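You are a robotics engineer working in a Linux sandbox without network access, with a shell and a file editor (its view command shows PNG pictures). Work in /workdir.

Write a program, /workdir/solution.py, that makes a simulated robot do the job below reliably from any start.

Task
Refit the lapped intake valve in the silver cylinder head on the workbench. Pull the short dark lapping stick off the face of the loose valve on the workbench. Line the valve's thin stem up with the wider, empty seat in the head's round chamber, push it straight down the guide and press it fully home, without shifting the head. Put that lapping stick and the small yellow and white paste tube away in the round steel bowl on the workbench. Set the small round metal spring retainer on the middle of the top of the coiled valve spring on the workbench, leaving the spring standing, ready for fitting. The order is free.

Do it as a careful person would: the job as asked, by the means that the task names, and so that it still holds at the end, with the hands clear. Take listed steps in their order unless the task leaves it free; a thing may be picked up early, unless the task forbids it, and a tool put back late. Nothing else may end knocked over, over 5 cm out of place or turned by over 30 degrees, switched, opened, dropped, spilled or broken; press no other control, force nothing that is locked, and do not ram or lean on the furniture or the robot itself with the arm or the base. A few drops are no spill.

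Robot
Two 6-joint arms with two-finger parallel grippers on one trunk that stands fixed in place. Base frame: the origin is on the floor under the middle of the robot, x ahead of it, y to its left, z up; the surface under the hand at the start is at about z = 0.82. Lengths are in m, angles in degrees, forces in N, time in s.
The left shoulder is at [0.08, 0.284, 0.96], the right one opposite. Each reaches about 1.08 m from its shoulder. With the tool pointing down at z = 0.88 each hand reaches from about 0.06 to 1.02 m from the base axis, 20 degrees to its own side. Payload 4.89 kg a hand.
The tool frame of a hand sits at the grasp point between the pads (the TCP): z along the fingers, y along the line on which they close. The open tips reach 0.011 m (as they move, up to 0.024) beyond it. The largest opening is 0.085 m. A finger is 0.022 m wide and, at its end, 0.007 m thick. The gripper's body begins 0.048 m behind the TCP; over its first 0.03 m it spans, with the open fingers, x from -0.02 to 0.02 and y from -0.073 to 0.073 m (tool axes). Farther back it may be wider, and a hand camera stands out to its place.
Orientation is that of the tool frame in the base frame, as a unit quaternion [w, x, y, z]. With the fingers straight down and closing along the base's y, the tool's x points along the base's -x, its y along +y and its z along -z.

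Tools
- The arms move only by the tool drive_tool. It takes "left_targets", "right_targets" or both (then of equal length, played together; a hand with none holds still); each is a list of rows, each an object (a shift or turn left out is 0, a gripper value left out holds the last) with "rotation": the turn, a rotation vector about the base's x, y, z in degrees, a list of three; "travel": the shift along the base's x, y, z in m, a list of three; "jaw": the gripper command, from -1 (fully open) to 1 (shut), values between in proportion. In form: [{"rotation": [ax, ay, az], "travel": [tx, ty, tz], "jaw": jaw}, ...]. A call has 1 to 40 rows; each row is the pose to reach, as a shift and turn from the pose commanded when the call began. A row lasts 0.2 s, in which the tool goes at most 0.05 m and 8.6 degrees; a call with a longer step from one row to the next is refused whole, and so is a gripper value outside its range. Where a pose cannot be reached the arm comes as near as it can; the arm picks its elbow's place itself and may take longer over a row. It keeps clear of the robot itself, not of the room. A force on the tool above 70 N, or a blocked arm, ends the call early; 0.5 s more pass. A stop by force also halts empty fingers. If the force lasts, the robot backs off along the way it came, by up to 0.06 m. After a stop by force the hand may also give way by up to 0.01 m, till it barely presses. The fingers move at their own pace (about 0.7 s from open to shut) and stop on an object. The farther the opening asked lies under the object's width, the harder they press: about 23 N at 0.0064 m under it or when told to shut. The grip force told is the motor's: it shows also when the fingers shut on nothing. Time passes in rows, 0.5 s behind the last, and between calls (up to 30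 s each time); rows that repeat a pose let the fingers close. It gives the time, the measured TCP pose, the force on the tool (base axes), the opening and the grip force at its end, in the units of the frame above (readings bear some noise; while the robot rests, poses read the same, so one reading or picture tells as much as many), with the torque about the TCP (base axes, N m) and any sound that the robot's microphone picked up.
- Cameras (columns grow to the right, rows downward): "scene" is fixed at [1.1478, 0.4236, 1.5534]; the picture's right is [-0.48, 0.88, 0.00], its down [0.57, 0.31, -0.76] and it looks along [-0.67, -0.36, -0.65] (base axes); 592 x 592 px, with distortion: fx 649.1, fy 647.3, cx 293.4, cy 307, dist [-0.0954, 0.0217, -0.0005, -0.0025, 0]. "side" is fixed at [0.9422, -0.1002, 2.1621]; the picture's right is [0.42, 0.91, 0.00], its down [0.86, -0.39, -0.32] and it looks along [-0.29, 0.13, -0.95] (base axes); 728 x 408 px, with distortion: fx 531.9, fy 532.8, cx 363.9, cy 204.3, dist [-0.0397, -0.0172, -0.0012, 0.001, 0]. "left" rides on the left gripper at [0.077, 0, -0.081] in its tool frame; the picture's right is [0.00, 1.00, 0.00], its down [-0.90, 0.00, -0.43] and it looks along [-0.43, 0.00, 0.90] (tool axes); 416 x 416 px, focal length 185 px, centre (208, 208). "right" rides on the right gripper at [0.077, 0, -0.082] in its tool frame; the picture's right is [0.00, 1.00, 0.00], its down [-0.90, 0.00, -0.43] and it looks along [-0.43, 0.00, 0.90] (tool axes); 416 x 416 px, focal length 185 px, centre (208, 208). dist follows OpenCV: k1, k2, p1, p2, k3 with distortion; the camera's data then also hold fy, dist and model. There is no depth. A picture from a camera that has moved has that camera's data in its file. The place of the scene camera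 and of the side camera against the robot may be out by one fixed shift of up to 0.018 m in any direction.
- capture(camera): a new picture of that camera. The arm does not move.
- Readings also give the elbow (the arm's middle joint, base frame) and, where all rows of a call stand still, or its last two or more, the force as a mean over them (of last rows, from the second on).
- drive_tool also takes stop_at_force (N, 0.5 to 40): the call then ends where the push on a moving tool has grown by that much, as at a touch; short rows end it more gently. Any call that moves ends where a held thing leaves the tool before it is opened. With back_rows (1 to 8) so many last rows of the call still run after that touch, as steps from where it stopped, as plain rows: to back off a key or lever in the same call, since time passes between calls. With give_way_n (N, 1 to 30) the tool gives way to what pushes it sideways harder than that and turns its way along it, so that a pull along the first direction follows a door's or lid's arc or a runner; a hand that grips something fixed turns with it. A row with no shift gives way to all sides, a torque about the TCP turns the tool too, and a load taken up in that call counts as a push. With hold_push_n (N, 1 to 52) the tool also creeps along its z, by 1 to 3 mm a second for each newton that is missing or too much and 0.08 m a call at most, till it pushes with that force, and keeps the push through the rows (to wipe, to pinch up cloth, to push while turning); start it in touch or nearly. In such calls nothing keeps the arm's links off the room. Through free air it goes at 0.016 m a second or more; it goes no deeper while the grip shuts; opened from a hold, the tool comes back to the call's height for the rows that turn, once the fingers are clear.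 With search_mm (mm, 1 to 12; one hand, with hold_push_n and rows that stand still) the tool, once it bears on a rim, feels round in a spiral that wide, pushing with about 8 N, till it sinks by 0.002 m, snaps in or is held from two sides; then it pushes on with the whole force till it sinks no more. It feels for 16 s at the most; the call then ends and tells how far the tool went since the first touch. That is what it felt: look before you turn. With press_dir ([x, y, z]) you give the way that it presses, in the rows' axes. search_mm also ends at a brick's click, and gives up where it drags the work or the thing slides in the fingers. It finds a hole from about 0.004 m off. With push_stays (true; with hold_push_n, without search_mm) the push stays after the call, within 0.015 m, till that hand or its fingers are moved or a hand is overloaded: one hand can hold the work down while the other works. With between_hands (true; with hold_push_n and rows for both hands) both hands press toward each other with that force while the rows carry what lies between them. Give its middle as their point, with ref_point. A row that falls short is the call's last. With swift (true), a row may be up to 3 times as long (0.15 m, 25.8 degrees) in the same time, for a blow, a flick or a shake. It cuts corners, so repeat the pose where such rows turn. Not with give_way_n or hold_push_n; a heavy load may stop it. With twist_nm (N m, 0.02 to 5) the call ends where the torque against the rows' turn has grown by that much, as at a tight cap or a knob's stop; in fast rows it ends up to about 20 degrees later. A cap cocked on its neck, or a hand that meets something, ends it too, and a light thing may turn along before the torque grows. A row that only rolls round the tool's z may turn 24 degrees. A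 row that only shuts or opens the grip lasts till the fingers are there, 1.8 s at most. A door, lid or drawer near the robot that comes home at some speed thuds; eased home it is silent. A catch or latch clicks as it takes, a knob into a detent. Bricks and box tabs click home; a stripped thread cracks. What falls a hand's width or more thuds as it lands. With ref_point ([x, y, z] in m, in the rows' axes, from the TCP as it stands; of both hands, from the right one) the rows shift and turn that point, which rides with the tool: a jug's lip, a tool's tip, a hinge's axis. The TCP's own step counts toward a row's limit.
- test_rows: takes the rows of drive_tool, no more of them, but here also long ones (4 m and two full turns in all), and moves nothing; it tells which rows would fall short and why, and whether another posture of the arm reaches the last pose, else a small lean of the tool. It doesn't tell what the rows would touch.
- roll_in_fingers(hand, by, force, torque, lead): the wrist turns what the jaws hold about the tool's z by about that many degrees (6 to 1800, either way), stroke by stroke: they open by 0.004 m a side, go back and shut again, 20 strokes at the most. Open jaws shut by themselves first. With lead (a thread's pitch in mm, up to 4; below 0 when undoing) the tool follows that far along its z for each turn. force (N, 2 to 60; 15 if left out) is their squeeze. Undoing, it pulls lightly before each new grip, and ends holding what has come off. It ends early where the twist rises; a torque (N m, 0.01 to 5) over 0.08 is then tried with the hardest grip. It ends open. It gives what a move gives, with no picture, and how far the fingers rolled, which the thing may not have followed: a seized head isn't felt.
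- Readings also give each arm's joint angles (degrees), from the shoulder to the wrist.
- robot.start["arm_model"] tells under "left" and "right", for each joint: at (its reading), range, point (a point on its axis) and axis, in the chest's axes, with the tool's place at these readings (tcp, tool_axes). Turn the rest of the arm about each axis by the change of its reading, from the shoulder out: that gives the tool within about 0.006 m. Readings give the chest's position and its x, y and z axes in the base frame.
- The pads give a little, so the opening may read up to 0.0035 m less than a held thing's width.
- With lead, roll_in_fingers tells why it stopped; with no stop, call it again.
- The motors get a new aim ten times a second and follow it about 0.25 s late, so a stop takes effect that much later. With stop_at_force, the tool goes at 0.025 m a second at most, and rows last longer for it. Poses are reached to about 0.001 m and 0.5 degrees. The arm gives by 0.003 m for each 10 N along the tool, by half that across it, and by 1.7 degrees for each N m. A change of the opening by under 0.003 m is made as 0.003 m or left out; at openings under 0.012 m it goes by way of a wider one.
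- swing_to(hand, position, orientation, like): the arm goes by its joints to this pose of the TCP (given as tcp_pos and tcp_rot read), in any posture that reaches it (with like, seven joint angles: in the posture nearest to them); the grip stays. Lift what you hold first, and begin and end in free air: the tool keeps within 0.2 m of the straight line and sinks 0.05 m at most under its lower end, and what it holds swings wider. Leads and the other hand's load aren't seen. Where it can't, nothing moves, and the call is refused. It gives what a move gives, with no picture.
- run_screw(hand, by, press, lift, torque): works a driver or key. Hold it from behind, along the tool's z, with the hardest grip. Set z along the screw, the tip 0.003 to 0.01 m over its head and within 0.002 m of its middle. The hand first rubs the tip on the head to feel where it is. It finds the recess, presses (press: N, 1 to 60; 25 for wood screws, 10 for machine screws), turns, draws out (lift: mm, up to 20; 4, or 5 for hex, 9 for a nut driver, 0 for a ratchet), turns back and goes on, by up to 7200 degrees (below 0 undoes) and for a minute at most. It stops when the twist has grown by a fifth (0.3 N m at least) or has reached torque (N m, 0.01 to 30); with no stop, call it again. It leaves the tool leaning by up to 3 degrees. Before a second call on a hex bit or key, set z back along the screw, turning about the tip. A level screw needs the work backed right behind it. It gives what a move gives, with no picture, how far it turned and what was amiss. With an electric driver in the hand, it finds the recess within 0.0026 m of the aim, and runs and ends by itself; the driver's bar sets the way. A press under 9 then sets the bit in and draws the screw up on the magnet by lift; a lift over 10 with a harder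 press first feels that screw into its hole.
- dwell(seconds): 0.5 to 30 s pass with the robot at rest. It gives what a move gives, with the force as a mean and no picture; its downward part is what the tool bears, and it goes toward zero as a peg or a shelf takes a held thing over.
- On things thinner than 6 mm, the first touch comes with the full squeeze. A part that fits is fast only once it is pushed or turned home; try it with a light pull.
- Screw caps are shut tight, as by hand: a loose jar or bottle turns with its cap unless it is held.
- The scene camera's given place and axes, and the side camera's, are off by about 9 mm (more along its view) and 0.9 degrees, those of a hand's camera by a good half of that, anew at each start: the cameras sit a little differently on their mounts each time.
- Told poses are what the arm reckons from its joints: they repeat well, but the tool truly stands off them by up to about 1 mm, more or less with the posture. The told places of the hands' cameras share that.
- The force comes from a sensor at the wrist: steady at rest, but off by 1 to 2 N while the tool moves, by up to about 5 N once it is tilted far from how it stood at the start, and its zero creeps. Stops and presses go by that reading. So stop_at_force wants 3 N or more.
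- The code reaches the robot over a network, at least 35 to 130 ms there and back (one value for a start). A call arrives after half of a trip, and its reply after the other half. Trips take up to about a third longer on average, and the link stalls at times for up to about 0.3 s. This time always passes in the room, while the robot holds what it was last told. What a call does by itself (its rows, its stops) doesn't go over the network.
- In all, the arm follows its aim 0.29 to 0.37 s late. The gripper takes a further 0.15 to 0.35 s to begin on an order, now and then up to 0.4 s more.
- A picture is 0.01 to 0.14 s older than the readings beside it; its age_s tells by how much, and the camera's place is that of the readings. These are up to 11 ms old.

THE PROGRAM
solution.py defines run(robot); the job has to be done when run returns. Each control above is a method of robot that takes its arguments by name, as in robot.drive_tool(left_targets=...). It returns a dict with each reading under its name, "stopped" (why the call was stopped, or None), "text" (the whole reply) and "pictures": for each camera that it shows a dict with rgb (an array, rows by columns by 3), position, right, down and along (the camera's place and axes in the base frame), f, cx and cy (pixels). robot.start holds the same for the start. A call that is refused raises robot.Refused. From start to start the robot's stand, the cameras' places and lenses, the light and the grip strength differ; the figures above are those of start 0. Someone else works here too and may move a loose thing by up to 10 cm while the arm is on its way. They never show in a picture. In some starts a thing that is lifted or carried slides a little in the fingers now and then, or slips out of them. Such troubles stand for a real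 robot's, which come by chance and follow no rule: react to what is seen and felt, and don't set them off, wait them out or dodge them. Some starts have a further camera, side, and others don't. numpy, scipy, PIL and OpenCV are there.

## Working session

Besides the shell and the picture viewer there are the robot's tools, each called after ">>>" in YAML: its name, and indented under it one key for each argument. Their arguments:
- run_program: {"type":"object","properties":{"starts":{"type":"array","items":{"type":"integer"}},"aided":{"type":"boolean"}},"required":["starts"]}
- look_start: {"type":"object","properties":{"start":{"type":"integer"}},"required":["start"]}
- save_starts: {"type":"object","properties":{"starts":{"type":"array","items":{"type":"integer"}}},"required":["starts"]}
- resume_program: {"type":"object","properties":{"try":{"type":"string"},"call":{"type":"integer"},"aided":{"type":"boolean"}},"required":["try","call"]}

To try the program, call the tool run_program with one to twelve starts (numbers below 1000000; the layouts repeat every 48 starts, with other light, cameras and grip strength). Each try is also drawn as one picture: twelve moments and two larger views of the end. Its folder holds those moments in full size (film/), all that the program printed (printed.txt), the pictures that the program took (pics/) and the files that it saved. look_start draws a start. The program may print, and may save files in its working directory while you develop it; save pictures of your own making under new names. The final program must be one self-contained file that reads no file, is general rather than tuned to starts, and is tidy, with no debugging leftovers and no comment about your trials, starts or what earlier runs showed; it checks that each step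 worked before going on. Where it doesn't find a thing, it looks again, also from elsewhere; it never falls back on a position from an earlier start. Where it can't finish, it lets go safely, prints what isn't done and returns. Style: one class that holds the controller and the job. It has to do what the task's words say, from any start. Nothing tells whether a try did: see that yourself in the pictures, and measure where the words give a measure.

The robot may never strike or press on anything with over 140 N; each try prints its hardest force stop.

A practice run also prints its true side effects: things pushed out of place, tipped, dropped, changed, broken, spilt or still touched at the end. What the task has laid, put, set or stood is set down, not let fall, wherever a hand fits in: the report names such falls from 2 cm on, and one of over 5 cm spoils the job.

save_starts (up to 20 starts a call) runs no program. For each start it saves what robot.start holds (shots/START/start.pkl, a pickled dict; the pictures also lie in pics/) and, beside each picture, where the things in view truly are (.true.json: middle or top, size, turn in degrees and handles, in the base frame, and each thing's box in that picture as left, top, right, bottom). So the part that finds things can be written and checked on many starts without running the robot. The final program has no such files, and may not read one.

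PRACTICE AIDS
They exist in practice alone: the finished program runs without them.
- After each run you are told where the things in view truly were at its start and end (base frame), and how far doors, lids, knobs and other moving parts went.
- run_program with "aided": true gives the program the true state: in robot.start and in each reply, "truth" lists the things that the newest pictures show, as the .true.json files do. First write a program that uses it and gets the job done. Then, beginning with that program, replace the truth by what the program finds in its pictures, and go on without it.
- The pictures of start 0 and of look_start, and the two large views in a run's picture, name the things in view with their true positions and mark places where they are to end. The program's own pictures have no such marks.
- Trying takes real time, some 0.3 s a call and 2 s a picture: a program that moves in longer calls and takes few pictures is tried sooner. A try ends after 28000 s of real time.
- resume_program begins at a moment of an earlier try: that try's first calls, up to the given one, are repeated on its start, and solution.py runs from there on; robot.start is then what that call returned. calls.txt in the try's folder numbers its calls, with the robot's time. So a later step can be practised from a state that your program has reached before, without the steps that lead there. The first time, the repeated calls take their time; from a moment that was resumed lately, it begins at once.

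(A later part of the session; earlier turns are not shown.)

```bash
cd /workdir && ls -la . dev && cat dev/main.py
```

```text
.:
total 40
drwxr-xr-x  7 agent agent 4096 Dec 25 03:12 .
drwxr-xr-x 22 root  root  4096 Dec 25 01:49 ..
drwxr-xr-x  2 agent agent 4096 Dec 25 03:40 dev
drwxr-xr-x  2 agent agent 4096 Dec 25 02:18 pics
drwxr-xr-x 18 agent agent 4096 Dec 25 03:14 runs
drwxr-xr-x 62 agent agent 4096 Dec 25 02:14 shots
-rw-r--r--  1 agent agent 7720 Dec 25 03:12 solution.py
drwxr-xr-x  3 agent agent 4096 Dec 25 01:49 start0
-rw-r--r--  1 agent agent  767 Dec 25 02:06 summ.py

dev:
total 152
drwxr-xr-x 2 agent agent  4096 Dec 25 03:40 .
drwxr-xr-x 7 agent agent  4096 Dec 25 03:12 ..
-rw-r--r-- 1 agent agent  1432 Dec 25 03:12 arm.py
-rw-r--r-- 1 agent agent  3269 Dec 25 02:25 base.py
-rw-r--r-- 1 agent agent  2135 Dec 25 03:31 cal.pkl
-rw-r--r-- 1 agent agent  4013 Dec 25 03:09 cal.py
-rw-r--r-- 1 agent agent  2135 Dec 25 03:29 cal4.pkl
-rw-r--r-- 1 agent agent  1371 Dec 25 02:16 e1.py
-rw-r--r-- 1 agent agent  1974 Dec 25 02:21 e2.py
-rw-r--r-- 1 agent agent  1480 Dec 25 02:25 e3.py
-rw-r--r-- 1 agent agent  1936 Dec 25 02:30 e4.py
-rw-r--r-- 1 agent agent  6476 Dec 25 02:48 e5.py
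-rw-r--r-- 1 agent agent  1227 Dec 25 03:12 e6.py
-rw-r--r-- 1 agent agent  2264 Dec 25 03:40 h.py
-rw-r--r-- 1 agent agent 17257 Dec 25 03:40 main.py
-rw-r--r-- 1 agent agent   781 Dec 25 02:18 mont.py
-rw-r--r-- 1 agent agent  4857 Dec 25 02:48 motion.py
-rw-r--r-- 1 agent agent 13158 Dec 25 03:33 p1.py
-rw-r--r-- 1 agent agent   189 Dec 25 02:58 quiet.py
-rw-r--r-- 1 agent agent  1959 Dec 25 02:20 t1.py
-rw-r--r-- 1 agent agent  1039 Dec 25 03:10 t2.py
-rw-r--r-- 1 agent agent  1096 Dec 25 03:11 t3.py
-rw-r--r-- 1 agent agent  1327 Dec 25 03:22 t4.py
-rw-r--r-- 1 agent agent  1204 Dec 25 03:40 t5.py
-rw-r--r-- 1 agent agent  1230 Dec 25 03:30 t6.py
-rw-r--r-- 1 agent agent   283 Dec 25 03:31 t7.py
-rw-r--r-- 1 agent agent  1607 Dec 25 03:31 t8.py
-rw-r--r-- 1 agent agent  2024 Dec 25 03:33 t9.py
-rw-r--r-- 1 agent agent  1112 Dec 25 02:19 vis.py
"""Refit the lapped intake valve, put its tools away and set the retainer on the spring.

Things are found by matching their outlines in the pictures of the two hand cameras. The left hand
holds the valve by its stem while the right pulls the stick off. The right hand then takes the
valve by its rim, has the stem's place measured by the left camera, and pushes it down the guide.
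Lengths are in m unless they are said to be in mm. A pose is a 4 x 4 matrix.
"""
import itertools

import cv2
import numpy as np
from scipy.optimize import least_squares
from scipy.spatial.transform import Rotation

MM, DEG = 0.001, np.pi / 180
X, Y, Z = np.eye(3)
TABLE = 0.82
SIDES = {'left': 1, 'right': -1}
DOWNWARD = np.diag([-1.0, 1.0, -1.0])
FULL_OPENING = 0.085
CAMERA_OFFSET = 0.077


# ---------------------------------------------------------------- geometry

def unit(v):
    return v / (np.linalg.norm(v, axis=-1, keepdims=True) + 1e-12)


def dot(a, b):
    return (a * b).sum(-1, keepdims=True)


def turn(vector):
    return Rotation.from_rotvec(vector).as_matrix()


def turn_between(start, end):
    return Rotation.from_matrix(end[:3, :3] @ start[:3, :3].T).as_rotvec()


def pose_of(position, rotation=np.eye(3)):
    return np.block([[rotation, np.reshape(position, (3, 1))], [np.zeros(3), 1]])


def pose_along(position, x, z):
    """The pose with this x axis and with its z axis as near to z as can be."""
    x = unit(x)
    z = unit(z - x * (z @ x))
    return pose_of(position, np.array([x, np.cross(z, x), z]).T)


def upright(position, yaw=0.0, lean=(0, 0, 0)):
    """A tool pose with the fingers down, turned about the vertical and then leant."""
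    return pose_of(position, turn(lean) @ turn(Z * yaw) @ DOWNWARD)


def yaw_and_lean(pose):
    axis = np.cross(-Z, pose[:3, 2])
    lean = unit(axis) * np.arctan2(np.linalg.norm(axis), -pose[2, 2])
    level = turn(-lean) @ pose[:3, :3] @ DOWNWARD
    return np.arctan2(level[1, 0], level[0, 0]), lean


def shift(x=0.0, y=0.0, z=0.0):
    return pose_of((x, y, z))


def spin(axis, degrees):
    return pose_of((0, 0, 0), turn(axis * degrees * DEG))


def at(pose):
    return pose[:3, 3]


def moved(pose, points):
    return np.asarray(points) @ pose[:3, :3].T + at(pose)


def apart(a, b):
    """The distance between two poses as seen from above."""
    return np.linalg.norm(a[:2, 3] - b[:2, 3])


def finger_reach(opening):
    """How far the finger tips stand out beyond the TCP."""
    return np.sqrt(0.057 ** 2 - (opening / 2 - 0.005) ** 2) - 0.033


def hand_points(opening):
    """Points on the outside of a hand, in its tool frame: fingers, links, body, wrist and camera."""
    half, tips = opening / 2, finger_reach(opening)
    slices = [(0, 0.011, half + 0.007, tips), (0, 0.011, half + 0.013, -0.005), (0, 0.018, half + 0.034, -0.03),
              (0, 0.02, 0.055 + half / 2, -0.05), (0, 0.038, 0.05, -0.085), (0, 0.045, 0.045, -0.14),
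              (0, 0.06, 0.06, -0.22), (CAMERA_OFFSET, 0.024, 0.022, -0.07), (CAMERA_OFFSET, 0.024, 0.022, -0.11)]
    return np.array([(x + i * dx, j * dy, z) for x, dx, dy, z in slices
                     for i in (-1, 1) for j in (-1, -0.5, 0, 0.5, 1)])


# ---------------------------------------------------------------- the parts
# An outline is a table of edge pieces, written in mm. Each lies on a circle (middle, axis, radius),
# at the place where the edge's outward normal makes a given angle with the axis in the picture.
# Its last three numbers tell whether the inside is lighter, greyer and yellower than the outside.

DARK, LIGHT, STEEL, GREY, YELLOW = (-1, 0, 0), (1, 0, 0), (0.3, 0.7, 0), (0, 1, 0), (0, 0, 1)


def arc(middle, axis, radius, tone, angles):
    return [[*np.multiply(middle, MM), *unit(np.array(axis, float)), radius * MM, angle * DEG, *tone]
            for angle in angles]


def ring(middle, radius, tone, count, axis=Z):
    return arc(middle, axis, radius, tone, np.arange(count) * 360 / count)


def rod(start, end, radius, tone, count):
    """Both flanks of a round part that lies along x; the radius may be a pair, for a taper."""
    radii = np.linspace(*np.broadcast_to(radius, 2), count)
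    return [piece for x, r in zip(np.linspace(start, end, count), radii)
            for piece in arc((x, 0, 0), X, r, tone, (90, -90))]


def border(corners, tone, step):
    """Straight edges from corner to corner, with the inside on their left as seen from above."""
    pieces = []
    for a, b in itertools.pairwise(np.array(corners, float)):
        count = round(np.linalg.norm(b - a) / step)
        for t in (np.arange(count) + 0.5) / count:
            pieces += arc((*(a + (b - a) * t), 0), (*(b - a), 0), 0, tone, [90])
    return pieces


# The valve's frame has its origin in the face and x along the stem; the stick shares it.
# The head's frame has its origin in the deck, above the guide of the empty seat.
STEM = rod(20, 65, 2.3, STEEL, 10) + 2 * arc((68, 0, 0), X, 2, STEEL, [0])
STEM_END = rod(41, 65, 2.3, GREY, 7) + 2 * arc((68, 0, 0), X, 2.2, GREY, (-30, 0, 30))
FACE = ring((0, 0, 0), 12.5, GREY, 24, X)
VALVE = STEM + rod(7, 12, (4, 2.8), DARK, 2) + arc(
    (0.5, 0, 0), X, 12.3, DARK, [side * a for a in (8, 15, 30, 60, 90, 120, 150, 165) for side in (1, -1)])
SHAFT = (rod(-7, -13, (6, 4.8), DARK, 3) + rod(-17, -47, 4.1, DARK, 8) + rod(-55, -65, 5.6, GREY, 3)
         + arc((-67, 0, 0), X, 5, GREY, (150, 180, 210)))
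CUP = arc((-1, 0, 0), X, 8.8, DARK, (-90, -45, -15, -5, 5, 15, 45, 90))
TUBE = (border([(21, 11), (-28.5, 19), (-28.5, -19), (21, -11)], LIGHT, 5)
        + border([(0, 14), (-19, 17), (-19, -17), (0, -14), (0, 14)], YELLOW, 5)
        + rod(28, 33, 7.3, LIGHT, 2) + arc((35, 0, 0), X, 7.3, LIGHT, (-20, 0, 20)))
DECK = (ring((3.2, -13.6, 0), 27, DARK, 24)
        + border([(-48.1, -60), (-48.1, 29), (-63.5, 29), (-63.5, -60), (-48.1, -60)], DARK, 8)
        + [piece for x, y in ((-31.9, -40.6), (-29.9, 19.4), (32.1, -40.6), (29.1, 19.4))
           for piece in ring((x, y, 0), 4.4, DARK, 12)])
SPRING_TOP = ring((0, 0, 0), 7.2, DARK, 20) + ring((0, 0, 0), 10.4, (0.4, -0.2, 0), 20)
SPRING_SIDE = ([piece for z in range(-33, -3, 4) for piece in arc((0, 0, z), Z, 10.4, DARK, (90, -90))]
               + arc((0, 0, -35), Z, 10.4, DARK, (120, 150, 180, 210, 240)) + ring((0, 0, 0), 7.2, DARK, 12))
RETAINERS = [ring((0, 0, 0), 10.7, tone, 20) + ring((0, 0, 4), 2.6, DARK, 10) for tone in (LIGHT, GREY, DARK)]

OUTLINES = {
    'head': [DECK], 'bowl': [ring((0, 0, -3), 74, GREY, 60)], 'tube': [TUBE], 'spring': [SPRING_TOP, SPRING_SIDE],
    'retainer': RETAINERS, 'valve and stick': [VALVE + SHAFT], 'stick': [SHAFT + CUP],
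    'valve': [VALVE + arc((0.5, 0, 0), X, 12.3, DARK, (172, 177, 183, 188))],
}
# How each lies at rest: the height of its origin in mm, and the slope of its x axis (None if round).
RESTS = {'head': (90, 0), 'bowl': (60, None), 'tube': (10, 0), 'spring': (36, None), 'retainer': (2, None),
         'valve and stick': (12.4, 5), 'stick': (9, 3), 'valve': (12.3, -9)}
# The height of the TCP above the bench for a close look, in mm.
LOOK_HEIGHTS = {'head': 190, 'bowl': 160, 'tube': 110, 'spring': 90, 'retainer': 85,
                'valve and stick': 135, 'stick': 105, 'valve': 105}
# How each is taken, in mm: where along x, how far above that the TCP is, the opening before,
# and the least and the greatest width of a good grip.
GRASPS = {'tube': (6, 16, 52, 17, 42), 'retainer': (0, 25.5, 32, 9, 22), 'stick': (-34, 17, 24, 6, 13),
          'valve and stick': (28, 14, 24, 3, 7), 'valve': (28, 14, 22, 3, 7)}
TIP = np.array([0.068, 0, 0])
GUIDE_DEPTH, SEAT_DEPTH = 0.033, 0.009
LIKELY, SURE = 0.42, 0.58


def trace(outline, positions, rotations, eye):
    """Edge points and their outward normals for several poses of an outline, as seen from eye."""
    middle = positions[:, None] + outline[:, :3] @ rotations.transpose(0, 2, 1)
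    axis = outline[:, 3:6] @ rotations.transpose(0, 2, 1)
    sight = unit(middle - eye)
    across = unit(np.cross(sight, axis) + 1e-9)
    normal = np.cos(outline[:, 7:8]) * np.cross(across, sight) + np.sin(outline[:, 7:8]) * across
    return middle + outline[:, 6:7] * unit(normal - axis * dot(axis, normal)), normal


def middle_of(name, pose):
    points = np.array(OUTLINES[name][0])[:, :3]
    return moved(pose, (points.min(0) + points.max(0)) / 2 * (name != 'head'))


# ---------------------------------------------------------------- pictures
# A view is a picture with its camera's pose. Its colours are scaled so that the bench is white.
# 'free' marks the pixels that the hand does not hide.

def blur(image, sigma):
    return cv2.GaussianBlur(image, (0, 0), sigma)


def sample(image, pixels, mode=cv2.INTER_LINEAR):
    return cv2.remap(image, pixels.astype(np.float32), None, mode)


def project(view, points):
    local = (points - at(view['pose'])) @ view['pose'][:3, :3]
    return local[..., :2] / np.maximum(local[..., 2:], MM) * view['f'] + view['centre']


def level_grid(middle, half, step, z):
    offsets = np.arange(-half, half + step / 2, step)
    x, y = np.meshgrid(middle[0] + offsets, middle[1] + offsets, indexing='ij')
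    return np.dstack([x, y, np.full_like(x, z)])


def tones(image):
    """Lightness, greyness and yellowness."""
    light = image.mean(2)
    red, green, blue = (image / (light[..., None] + 0.15)).transpose(2, 0, 1)
    return light, blue - red, green - blue


def edge_maps(image, sigma):
    """The slopes of the three tones, evened out so that any clear edge gives about 1."""
    light, grey, yellow = tones(blur(image, sigma))
    maps = []
    for tone, faint in ((light, 0.1 * (blur(light, 4 * sigma) + 0.2)), (grey, 0.05), (yellow, 0.08)):
        slope = np.dstack([cv2.Sobel(tone, -1, 1, 0), cv2.Sobel(tone, -1, 0, 1)]) * (sigma / 3)
        maps.append(slope / np.sqrt(2 * blur((slope ** 2).sum(2), 2.5 * sigma) + faint ** 2)[..., None])
    return maps


def make_view(picture, opening, wood):
    axes = Rotation.from_matrix(np.array([picture[key] for key in ('right', 'down', 'along')]).T).as_matrix()
    image = (picture['rgb'] / wood).astype(np.float32)
    rows, columns = np.indices(image.shape[:2])
    aside = np.maximum(np.abs(columns - picture['cx']) - opening * 750 - 25, 0)
    return {'pose': pose_of(picture['position'], axes), 'f': picture['f'], 'image': image,
            'centre': np.array([picture['cx'], picture['cy']]) - 0.5,
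            'free': (rows < picture['cy'] + 22 + aside / 2).astype(np.float32),
            'edges': edge_maps(cv2.resize(image, None, fx=2, fy=2, interpolation=cv2.INTER_CUBIC), 1.4)}


def remounted(view, mount):
    return dict(view, pose=view['pose'] @ pose_of(mount[:3], turn(mount[3:])))


def between_fingers(view):
    return dict(view, free=np.ones_like(view['free']))


def match(view, outline, positions, rotations):
    """How well the picture bears out an outline in each of several poses: about 1 at best."""
    points, normals = trace(outline, positions, rotations, at(view['pose']))
    pixels = project(view, points)
    inward = unit(pixels - project(view, points + normals * 1e-4))
    support = sum(dot(sample(slopes, 2 * pixels + 0.5), inward)[..., 0] * weights
                  for slopes, weights in zip(view['edges'], outline[:, 8:].T) if weights.any())
    return (support * sample(view['free'], pixels)).sum(1) / np.abs(outline[:, 8:]).sum()


def fit(sights, pose, spread):
    """The pose near the given one that best explains pairs of a view and an outline, and its score.

    The spread tells how far the pose may be off: along its own axes in mm, about them in degrees.
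    """
    sights = [(view, np.array(outline)) for view, outline in sights]
    random = np.random.default_rng(0)
    scale = np.multiply(spread, [MM] * 3 + [DEG] * 3)
    best, width = np.zeros(6), np.eye(6)
    for count in [1500] + [200] * 14:
        tries = best + random.normal(size=(count, 6)) @ width * (scale > 0)
        tries[0] = best
        positions = moved(pose, (tries * scale)[:, :3])
        rotations = pose[:3, :3] @ turn((tries * scale)[:, 3:])
        scores = np.mean([match(view, outline, positions, rotations) for view, outline in sights], 0)
        order = np.argsort(0.003 * (tries ** 2).sum(1) - scores)[:16]
        best, rest = tries[order[0]], tries[order] - tries[order[0]]
        width = np.linalg.cholesky(0.8 * rest.T @ rest / len(rest) + 0.15 * width.T @ width).T
    return pose_of(positions[order[0]], rotations[order[0]]), scores[order[0]]


def scan(view, outline, z, middle, half, turns):
    """The few likeliest level poses of an outline at height z, within a square about middle."""
    outline = np.array(outline)
    step = max(1.2 * MM, (view['pose'][2, 3] - z) / view['f'])
    edge = int(np.max(np.linalg.norm(outline[:, :2], axis=1) + outline[:, 6]) / step) + 2
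    grid = level_grid(middle, half + edge * step, step, z)
    pixels = project(view, grid)
    free = cv2.erode(sample(view['free'], pixels), np.ones((7, 7)))
    planes = [slopes[..., k] * free for slopes in edge_maps(sample(view['image'], pixels, cv2.INTER_CUBIC), 1.0)
              for k in (1, 0)]
    size = len(grid) - 2 * edge
    angles = np.arange(turns) * 360 * DEG / turns
    scores = np.zeros((turns, size, size), np.float32)
    shapes = trace(outline, np.zeros((turns, 3)), turn(angles[:, None] * Z), 100 * Z)
    for score, points, normals in zip(scores, *shapes):
        weights = -(outline[:, 8:, None] * normals[:, None, :2]).reshape(-1, 6).astype(np.float32)
        for piece, k in np.argwhere(np.abs(weights) > 0.1):
            i, j = np.round(points[piece, :2] / step).astype(int) + edge
            score += weights[piece, k] * planes[k][i:i + size, j:j + size]
    best = scores.max(0)
    peaks = np.argwhere((best == cv2.dilate(best, np.ones((13, 13)))) & (best > 0))
    return [pose_of(grid[i + edge, j + edge], turn(Z * angles[scores[:, i, j].argmax()]))
            for i, j in sorted(peaks, key=lambda cell: -best[tuple(cell)])[:4]]


def spot(view, name, middle, half, surface=TABLE):
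    """Poses in which a thing may lie on a level surface, with their scores, the best first."""
    height, slope = RESTS[name]
    found = []
    for outline in OUTLINES[name]:
        for pose in scan(view, outline, surface + height * MM, middle, half, 1 if slope is None else 72):
            loose = 9 if outline is SPRING_SIDE else 3
            found.append(fit([(view, outline)], pose @ spin(Y, -(slope or 0)),
                             (loose, loose, 0, 0, 0, 0 if slope is None else 3)))
    return sorted(found, key=lambda sighting: -sighting[1])


def grain_matches(first, second, middle, search):
    """Where patches of the bench's grain lie in two views: (pixel, pixel, sharpness) for each."""
    grid, grain, usable = level_grid(middle, 0.16, MM, TABLE), [], True
    for view in (first, second):
        pixels = project(view, grid)
        flat = np.log(sample(view['image'].mean(2), pixels, cv2.INTER_CUBIC).clip(0) + 0.08)
        grain.append(blur(flat, 1) - blur(flat, 5))
        usable &= cv2.erode(sample(view['free'], pixels), np.ones((41, 41))) > 0.99
    size, wide = 16, 16 + search
    for i, j in itertools.product(range(wide, len(grid) - wide, size), repeat=2):
        if not usable[i, j]:
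            continue
        scores = cv2.matchTemplate(grain[1][i - wide:i + wide + 1, j - wide:j + wide + 1],
                                   grain[0][i - size:i + size + 1, j - size:j + size + 1], cv2.TM_CCOEFF_NORMED)
        peak = np.array(np.unravel_index(scores.argmax(), scores.shape))
        if scores.max() < 0.75 or np.abs(peak - search).max() == search:
            continue
        s = scores[peak[0] - 1:peak[0] + 2, peak[1] - 1:peak[1] + 2]
        mixed = (s[0, 2] + s[2, 0] - s[0, 0] - s[2, 2]) / 4
        bend = np.array([[2 * s[1, 1] - s[0, 1] - s[2, 1], mixed], [mixed, 2 * s[1, 1] - s[1, 0] - s[1, 2]]])
        if np.linalg.eigvalsh(bend)[0] > 0.01:
            offset = peak - search + np.linalg.solve(bend, [s[2, 1] - s[0, 1], s[1, 2] - s[1, 0]]) / 2
            yield (project(first, grid[i, j]), project(second, grid[i, j] + [*offset * MM, 0]),
                   np.linalg.cholesky(bend * 10))


def on_bench(view, pixels):
    eye = at(view['pose'])
    rays = np.c_[(pixels - view['centre']) / view['f'], np.ones(len(pixels))] @ view['pose'][:3, :3].T
    return (eye + rays * (TABLE - eye[2]) / rays[:, 2:])[:, :2]


def find_mount(views, middle):
    """The shift and turn of a camera on its mount that make its views of the bench agree."""
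    def misfit(mount):
        gaps = [np.einsum('ni,nij->nj', on_bench(remounted(a, mount), in_a) - on_bench(remounted(b, mount), in_b),
                          sharpness).ravel() / (0.3 * MM) for a, b, in_a, in_b, sharpness in pairs]
        return np.concatenate(gaps + [mount / 0.01])

    mount = np.zeros(6)
    for search, loss in ((24, 'soft_l1'), (5, 'cauchy'), (2, 'cauchy')):
        pairs = []
        for a, b in itertools.combinations(views, 2):
            if matches := list(grain_matches(remounted(a, mount), remounted(b, mount), middle, search)):
                pairs.append((a, b, *map(np.array, zip(*matches))))
        mount = least_squares(misfit, mount, loss=loss, x_scale=MM).x
    return mount
```

```bash
cd /workdir && cat dev/motion.py && cat dev/e5.py && cat dev/quiet.py && cat dev/h.py
```

```text
import numpy as np, cv2, pickle
from scipy.spatial.transform import Rotation
UP=np.array([0.,0,1]); DOWN=np.diag([-1.,1.,-1.]); JOINTS=(0,1,3,4,5,6)
SIDE={'left':1,'right':-1}
def unit(v): v=np.asarray(v,float); return v/np.linalg.norm(v)
def turn(v): return cv2.Rodrigues(np.asarray(v,float))[0]
def rotvec(R): return Rotation.from_matrix(R).as_rotvec()
def frame(z,x):
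    z=unit(z); x=unit(x-z*(x@z)); return np.array([x,np.cross(z,x),z]).T
def upright(yaw,lean=(0,0,0)): return turn(lean)@turn(UP*yaw)@DOWN
def lean_and_yaw(R):
    ax=np.cross(-UP,R[:,2]); s=np.linalg.norm(ax)
    lean=ax/max(s,1e-9)*np.arctan2(s,-R[2,2]); F=turn(-lean)@R@DOWN
    return lean,np.arctan2(F[1,0],F[0,0])
def reach(w): return 0.024-0.057+np.sqrt(0.057**2-(w/2-0.005)**2)
class Base:
    def __init__(s,robot):
        s.robot=robot; s.state=robot.start; s.arms=robot.start['arm_model']; s.chest=np.array(robot.start['chest position'])
        s.T={t['name']:t for t in robot.start.get('truth',[])}; s.n=0
    def call(s,name,**k):
        r=getattr(s.robot,name)(**k)
        if 't' in r: s.state=r
        ex=[l for l in r['text'].split('\n') if not l.startswith(('t:','left_','right_','chest','taken','left joints','right joints'))]
        if ex: print('   TEXT',s.state['t'],[e[:170] for e in ex])
        return r
    def pose(s,h):
        w,x,y,z=s.state[h+'_tcp_rot']; return np.array(s.state[h+'_tcp_pos']),Rotation.from_quat([x,y,z,w]).as_matrix()
    def solve(s,h,p,R,q):
        m=s.arms[h]; q=np.array(q,float)
        for _ in range(12):
            A,o,ax,pt=np.eye(3),s.chest.copy(),[],[]
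            for i in JOINTS:
                a,c=np.array(m['axis'][i]),np.array(m['point'][i]); ax.append(A@a); pt.append(A@c+o)
                T=turn(a*np.radians(q[i]-m['at'][i])); o=o+A@(c-T@c); A=A@T
            tcp=A@m['tcp']+o; e=np.r_[p-tcp,0.3*rotvec(R@np.array(m['tool_axes'])@A.T)]
            if np.linalg.norm(e)<5e-4:
                lim=np.array(m['range'])[list(JOINTS)]+np.array([[3,-3],[3,-3],[14,-3],[3,-3],[3,-3],[2,-2]]); v=q[list(JOINTS)]
                return q if ((v>lim[:,0])&(v<lim[:,1])).all() else None
            J=np.r_[np.cross(ax,tcp-np.array(pt)).T,0.3*np.array(ax).T]
            q[list(JOINTS)]+=np.degrees(np.clip(np.linalg.solve(J.T@J+1e-5*np.eye(6),J.T@e),-.4,.4))
        return None
    def path(s,h,p,R,step=0.04):
        p0,R0=s.pose(h); l0,y0=lean_and_yaw(R0); l1,y1=lean_and_yaw(R)
        d=(y1-y0+np.pi)%(2*np.pi)-np.pi
        for sw in (d,d-np.copysign(2*np.pi,d)):
            n=int(max(np.linalg.norm(p-p0)/step,np.hypot(sw,np.linalg.norm(l1-l0))/np.radians(7)))+1
            poses=[(p0+(p-p0)*t,upright(y0+sw*t,l0+(l1-l0)*t)) for t in np.arange(1,n+1)/n]
            q=s.state[h+'_joint angles']
            for a in poses:
                q=s.solve(h,*a,q)
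                if q is None: break
            else: return poses
    def move(s,h,p=None,R=None,w=None,step=0.04,**k):
        p0,R0=s.pose(h); p=p0 if p is None else np.array(p,float); R=R0 if R is None else R
        poses=s.path(h,p,R,step)
        if poses is None: raise RuntimeError(f'{h} cannot reach {p}')
        for i in range(0,len(poses),22):
            rows=[{'travel':(a-p0).tolist(),'rotation':np.degrees(rotvec(B@R0.T)).tolist()} for a,B in poses[i:i+22]]
            if w is not None:
                for r in rows: r['jaw']=float(np.clip(1-2*w/0.085,-1,1))
            r=s.call('drive_tool',**{h+'_targets':rows},**k)
            if r['stopped']: break
            p0,R0=poses[i:i+22][-1]
        p1,R1=s.pose(h)
        if r['stopped'] and 'left the tool' in r['stopped']:
            s.call('dwell',seconds=3); s.snap('side','lost'); raise RuntimeError('LOST')
        print(f"t={r['t']} {h} {p1} e {((p1-p)*1000).round(1)} F {r[h+'_wrist_force']} w {r[h+'_width']} g {r[h+'_grasp_force']} {'STOP' if r['stopped'] else ''}")
        return r
    def shift(s,h,d,**k): return s.move(h,s.pose(h)[0]+d,**k)
    def jaw(s,h,w):
        r=s.call('drive_tool',**{h+'_targets':[{'jaw':float(np.clip(1-2*w/0.085,-1,1))}]})
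        print(f"t={r['t']} {h} jaw {w} -> {r[h+'_width']} g {r[h+'_grasp_force']} F {r[h+'_wrist_force']}"); return r[h+'_width']
    def snap(s,cam,name):
        r=s.call('capture',camera=cam); pic=dict(r['pictures'][cam])
        pic['state']={k:v for k,v in s.state.items() if k not in('pictures','arm_model','truth')}
        for t in r.get('truth',[]):
            o=s.T.get(t['name'])
            if o and 'centre' in t and np.abs(np.array(o['centre'])-t['centre']).max()>0.0015: print('   MOVED',t['name'],o['centre'],'->',t['centre'],o.get('yaw'),t.get('yaw'),o.get('tilt'),t.get('tilt'))
            s.T[t['name']]=t
        pic['truth']=dict(s.T); pic['seen']=[t['name'] for t in r.get('truth',[])]; pic['cam']=cam
        pickle.dump(pic,open(f'{name}.pkl','wb')); print('   snap',name); return pic
class J(Base):
    def c(s,n): t=s.T[n]; return np.array(t.get('centre',t.get('top')))
    def travel(s,h,p,R,z=0.955,**k):
        p=np.array(p,float); p0=s.pose(h)[0]
        if p0[2]<z-0.005: s.move(h,[*p0[:2],z])
        if p[2]<z-0.005: s.move(h,[*p[:2],z],R,**k); s.move(h,p,R,stop_at_force=None) if 0 else s.move(h,p,R)
        else: s.move(h,p,R,**k)
    def nadir(s,h,name,yaw,z,tag,w=None):
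        R=upright(yaw)
        for i in range(3):
            c=s.c(name); s.travel(h,[*(c[:2]-R[:2,0]*0.077),z],R,w=w); s.snap(h,tag+('' if i==0 else str(i)))
            if np.linalg.norm(c-s.c(name))<0.003: break
    def park(s,h): s.travel(h,[0.42,0.38*SIDE[h],1.08],upright(0))
    def lean(s,h,ps,yaw):
        out=unit([*(ps[0][:2]-[0.06,0.42*SIDE[h]]),0])
        for a in range(0,40,5):
            R=upright(yaw,np.cross(-UP,out)*np.radians(a))
            if all(s.path(h,p,R) for p in ps): return R
    def bowl(s,name,off,tag):
        h='right'; b=s.c('steel wash bowl')
        s.travel(h,[b[0]-0.03,b[1]-0.02,0.955],upright(0.3,[0.05,-0.1,0])); s.snap(h,tag+'_look'); b=s.c('steel wash bowl')
        p=np.array([b[0]-0.005,b[1]+off,0.93]); R=s.lean(h,[p],0); s.move(h,p,R); s.snap(h,tag+'_over')
        s.move(h,p-UP*0.065); s.move(h,p-UP*0.095,stop_at_force=3,step=0.004)
        s.jaw(h,s.state[h+'_width']+0.008); s.move(h,p); s.move(h,[b[0]-0.01,b[1],0.975],upright(0.3,[0.1,-0.2,0])); s.snap(h,tag+'_after')
    def run(s):
        for h in SIDE:
            y=0.25*SIDE[h]; rad=np.radians
            for i,(p,R) in enumerate([([0.48,y,1.05],upright(0)),([0.45,y,0.98],upright(rad(100))),([0.45,y,0.98],upright(0)),([0.45,y,0.98],upright(rad(-100))),
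                        ([0.43,y,0.98],upright(0,[0,rad(28),0])),([0.45,y-0.07*SIDE[h],0.98],upright(0,[-rad(30)*SIDE[h],0,0])),([0.76,0.17*SIDE[h],1.03],upright(0))]):
                s.move(h,p,R); s.snap(h,f'cal_{h}_{i}')
            s.park(h)
        # tube
        h='right'; n='valve paste tube'
        a=unit((s.c('tube cap')-s.c(n))*[1,1,0]); yaw=np.arctan2(-a[1],-a[0])
        s.nadir(h,n,0,0.92,'tube_top',w=0.055)
        for i in range(3):
            c=s.c(n); a=unit((s.c('tube cap')-c)*[1,1,0]); R=frame(-UP,a); g=c+a*0.006
            s.move(h,[*g[:2],0.885],R); s.snap(h,f'tube_hover{i}')
            if np.linalg.norm(c-s.c(n))<0.003: break
        s.move(h,[*g[:2],0.846],R,stop_at_force=5); s.jaw(h,0); s.shift(h,UP*0.04); s.snap(h,'tube_held')
        s.bowl(n,-0.006,'bowl_t'); s.park(h)
        # valve
        h='left'; n='intake valve'
        s.nadir(h,n,0,0.955,'valve_top',w=0.03)
        for i in range(3):
            v=s.c(n); a=unit(s.c('lapping stick')-v); face=v+a*0.034; g=face-a*0.028; R=frame(np.cross(np.cross(a,-UP),a),-a)
            s.move(h,g-R[:,2]*0.06,R); s.snap(h,f'valve_hover{i}')
            if np.linalg.norm(v-s.c(n))<0.003: break
        s.move(h,g-R[:,2]*0.014,R,stop_at_force=5); s.snap(h,'valve_at'); s.jaw(h,0); s.shift(h,UP*0.016); s.snap(h,'valve_held')
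        M=np.array([0.47,s.c('cylinder head')[1]+0.16,0.853]); ya=np.radians(-25); a=np.array([np.cos(ya),np.sin(ya),0]); l=np.cross(UP,a); RA=frame(-l-UP,-a); RB=frame(l-UP,-a)
        s.move('left',M-a*0.028-RA[:,2]*0.014,RA); s.snap('left','vee_l')
        s.move('right',M+a*0.04-RB[:,2]*0.16,RB,w=0.025)
        s.move('right',M+a*0.04-RB[:,2]*0.10,RB); s.snap('right','vee_far')
        s.move('right',M+a*0.04-RB[:,2]*0.05,RB); s.snap('right','vee_near')
        g=s.c('lapping stick')+a*0.004
        s.move('right',g-RB[:,2]*0.016,RB,step=0.015); s.jaw('right',0); s.shift('right',a*0.025,step=0.005); s.snap('right','pulled')
        s.move('right',M+a*0.09+UP*0.03,upright(0)); s.snap('right','pulled2')
        s.bowl('lapping stick',0.018,'bowl_s')
        s.move('right',[0.5,-0.12,1.03],upright(0))
        M=M+UP*0.025; a=-RB[:,2]; RA=frame(RA[:,2],-a); RB=frame(-a,-RA[:,2])
        s.move('left',M-a*0.028-RA[:,2]*0.014,RA); s.snap('left','roll_l')
        s.move('right',M+a*0.12,RB,w=0.04)
        s.move('right',M+a*0.06,RB@turn(-UP*np.radians(60))); s.snap('right','face_side')
        s.move('right',M+a*0.06,RB); s.snap('right','face_on')
        face=s.c(n)+a*0.034
        s.move('right',face+a*0.0175,RB,step=0.015); s.jaw('right',0); s.jaw('left',0.03); s.shift('left',-RA[:,2]*0.04)
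        for k in (0,-60,90):
            s.move('right',None,RB@turn(-UP*np.radians(k))); s.snap('left',f'stem_{k}'); s.snap('right',f'stem_own_{k}')
        s.shift('left',-RA[:,2]*0.05); s.park('left')
        G=s.c('intake valve guide'); R=upright(0)
        s.move('right',[G[0]-0.07,G[1]+0.12,0.925],R); s.snap('right','carry0'); s.shift('right',UP*0.085)
        s.move('right',[G[0]+0.077,G[1],1.01],R); s.snap('right','head_top'); G=s.c('intake valve guide')
        s.move('right',[G[0],G[1],1.005],R); s.snap('right','head_hover')
        off=s.c(n)-s.pose('right')[0]; print('off',off)
        s.move('right',np.array([G[0],G[1],0.877+0.034+0.004])-off,R)
        s.move('right',[*s.pose('right')[0][:2],0.93],R,stop_at_force=10,step=0.004); s.shift('right',UP*0.001)
        s.jaw('right',0.034); s.shift('right',UP*0.02); s.move('right',[G[0],G[1],0.95],upright(np.radians(15)),w=0); s.snap('right','press0')
        s.move('right',[G[0],G[1],0.915],stop_at_force=18,step=0.003); s.shift('right',UP*0.035)
        s.move('right',[G[0]+0.077,G[1],0.96],R); s.snap('right','head_done'); s.park('right')
        h='left'; n='spring retainer'; R=upright(0)
        s.nadir(h,'valve spring',0,0.91,'spring_top0',w=0.034)
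        s.nadir(h,n,0,0.90,'ret_top',w=0.034)
        for i in range(3):
            c=s.c(n); s.move(h,[*c[:2],0.875],R); s.snap(h,f'ret_hover{i}')
            if np.linalg.norm(c-s.c(n))<0.003: break
        s.move(h,[*c[:2],0.85],R); s.move(h,[*c[:2],0.84],R,stop_at_force=3,step=0.001); s.shift(h,UP*0.001); s.jaw(h,0); s.shift(h,UP*0.06); s.snap(h,'ret_held')
        c=s.c('valve spring'); s.move(h,[c[0]+0.077,c[1],0.905],R); s.snap(h,'spring_top'); c=s.c('valve spring')
        s.move(h,[c[0],c[1],0.905],R); s.snap(h,'spring_hover'); c=s.c('valve spring')
        s.move(h,[c[0],c[1],0.886],R); s.move(h,[c[0],c[1],0.876],R,stop_at_force=3,step=0.001); s.shift(h,UP*0.001); s.jaw(h,0.03); s.shift(h,UP*0.025)
        s.move(h,[c[0]+0.077,c[1],0.905],R); s.snap(h,'spring_done'); s.park(h); s.snap('scene','end')
def run(robot):
    try: J(robot).run()
    except Exception as e:
        import traceback; print(traceback.format_exc())
import builtins
_log=open('log.txt','w')
def print(*a):
    s=' '.join(str(x) for x in a); _log.write(s+'\n'); _log.flush()
    if 'Trace' in s or 'left the' in s: builtins.print(s[-300:])
import sys,glob,time,pickle,os
exec(open('dev/main.py').read())
np.set_printoptions(precision=1,suppress=True,linewidth=200)
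C=pickle.load(open('dev/cal.pkl','rb')); DS=sorted(glob.glob('runs/009*')+glob.glob('runs/010*')); _w={}
def load(d,n): return pickle.load(open(f'{d}/{n}.pkl','rb'))
def has(d,n): return os.path.exists(f'{d}/{n}.pkl')
def V(d,n):
    p=load(d,n); h=p['cam']; dd='runs/010_start9' if d.startswith('runs/011') else d
    if 'wood' in p: v=remounted(make_view(p,p['state'][h+'_width'],p['wood']),p['mount'])
    else:
        if (dd,h) not in _w: _w[dd,h]=np.median(np.concatenate([load(dd,f'cal_{h}_{i}')['rgb'][20:200,100:316].reshape(-1,3) for i in range(4)]),0)
        v=remounted(make_view(p,p['state'][h+'_width'],_w[dd,h]),C[dd,h][:6])
    v['p']=p; return v
def truth(v,name):
    T=v['p']['truth']; c=lambda n:np.array(T[n].get('centre',T[n].get('top')))
    if name in('valve and stick','valve','stick'):
        a=unit(c('intake valve')-c('lapping stick')); return pose_along(c('intake valve')-a*0.034,a,Z)
    if name=='tube': return pose_along(c('valve paste tube'),c('tube cap')-c('valve paste tube'),Z)
    if name=='head': return pose_of(c('cylinder head')+[0.009,0.011,0.045],turn(Z*15*DEG))
    if name=='bowl': return pose_of(c('steel wash bowl')+Z*0.03)
    if name=='retainer': return pose_of(c('spring retainer')-Z*0.001)
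    return pose_of(c('valve spring')+Z*0.018)
def tool(v,h):
    s=v['p']['state']; return pose_of(s[h+'_tcp_pos'],Rotation.from_quat(np.roll(s[h+'_tcp_rot'],-1)).as_matrix())
def draw(v,o,pose,half=60,sc=4):
    o=np.array(o); pts,nor=trace(o,at(pose)[None],pose[None,:3,:3],at(v['pose'])); uv=project(v,pts[0]); c=uv.mean(0)
    M=np.array([[sc,0,(half-c[0])*sc],[0,sc,(half-c[1])*sc]]); im=cv2.warpAffine(v['p']['rgb'][...,::-1],M,(int(2*half*sc),)*2,flags=cv2.INTER_CUBIC)
    for q,e in zip((uv-c+half)*sc,o):
        k=match(v,e[None],at(pose)[None],pose[None,:3,:3])[0]; cv2.circle(im,tuple(np.round(q).astype(int).tolist()),1,(0,255,0) if k>0.4 else (0,255,255) if k>0.1 else (0,0,255),-1)
    return im
def sheet(ims,cols):
    ims=list(ims)
    while len(ims)%cols: ims.append(ims[0]*0)
    cv2.imwrite('pics/a.png',np.vstack([np.hstack(ims[i:i+cols]) for i in range(0,len(ims),cols)]))
```

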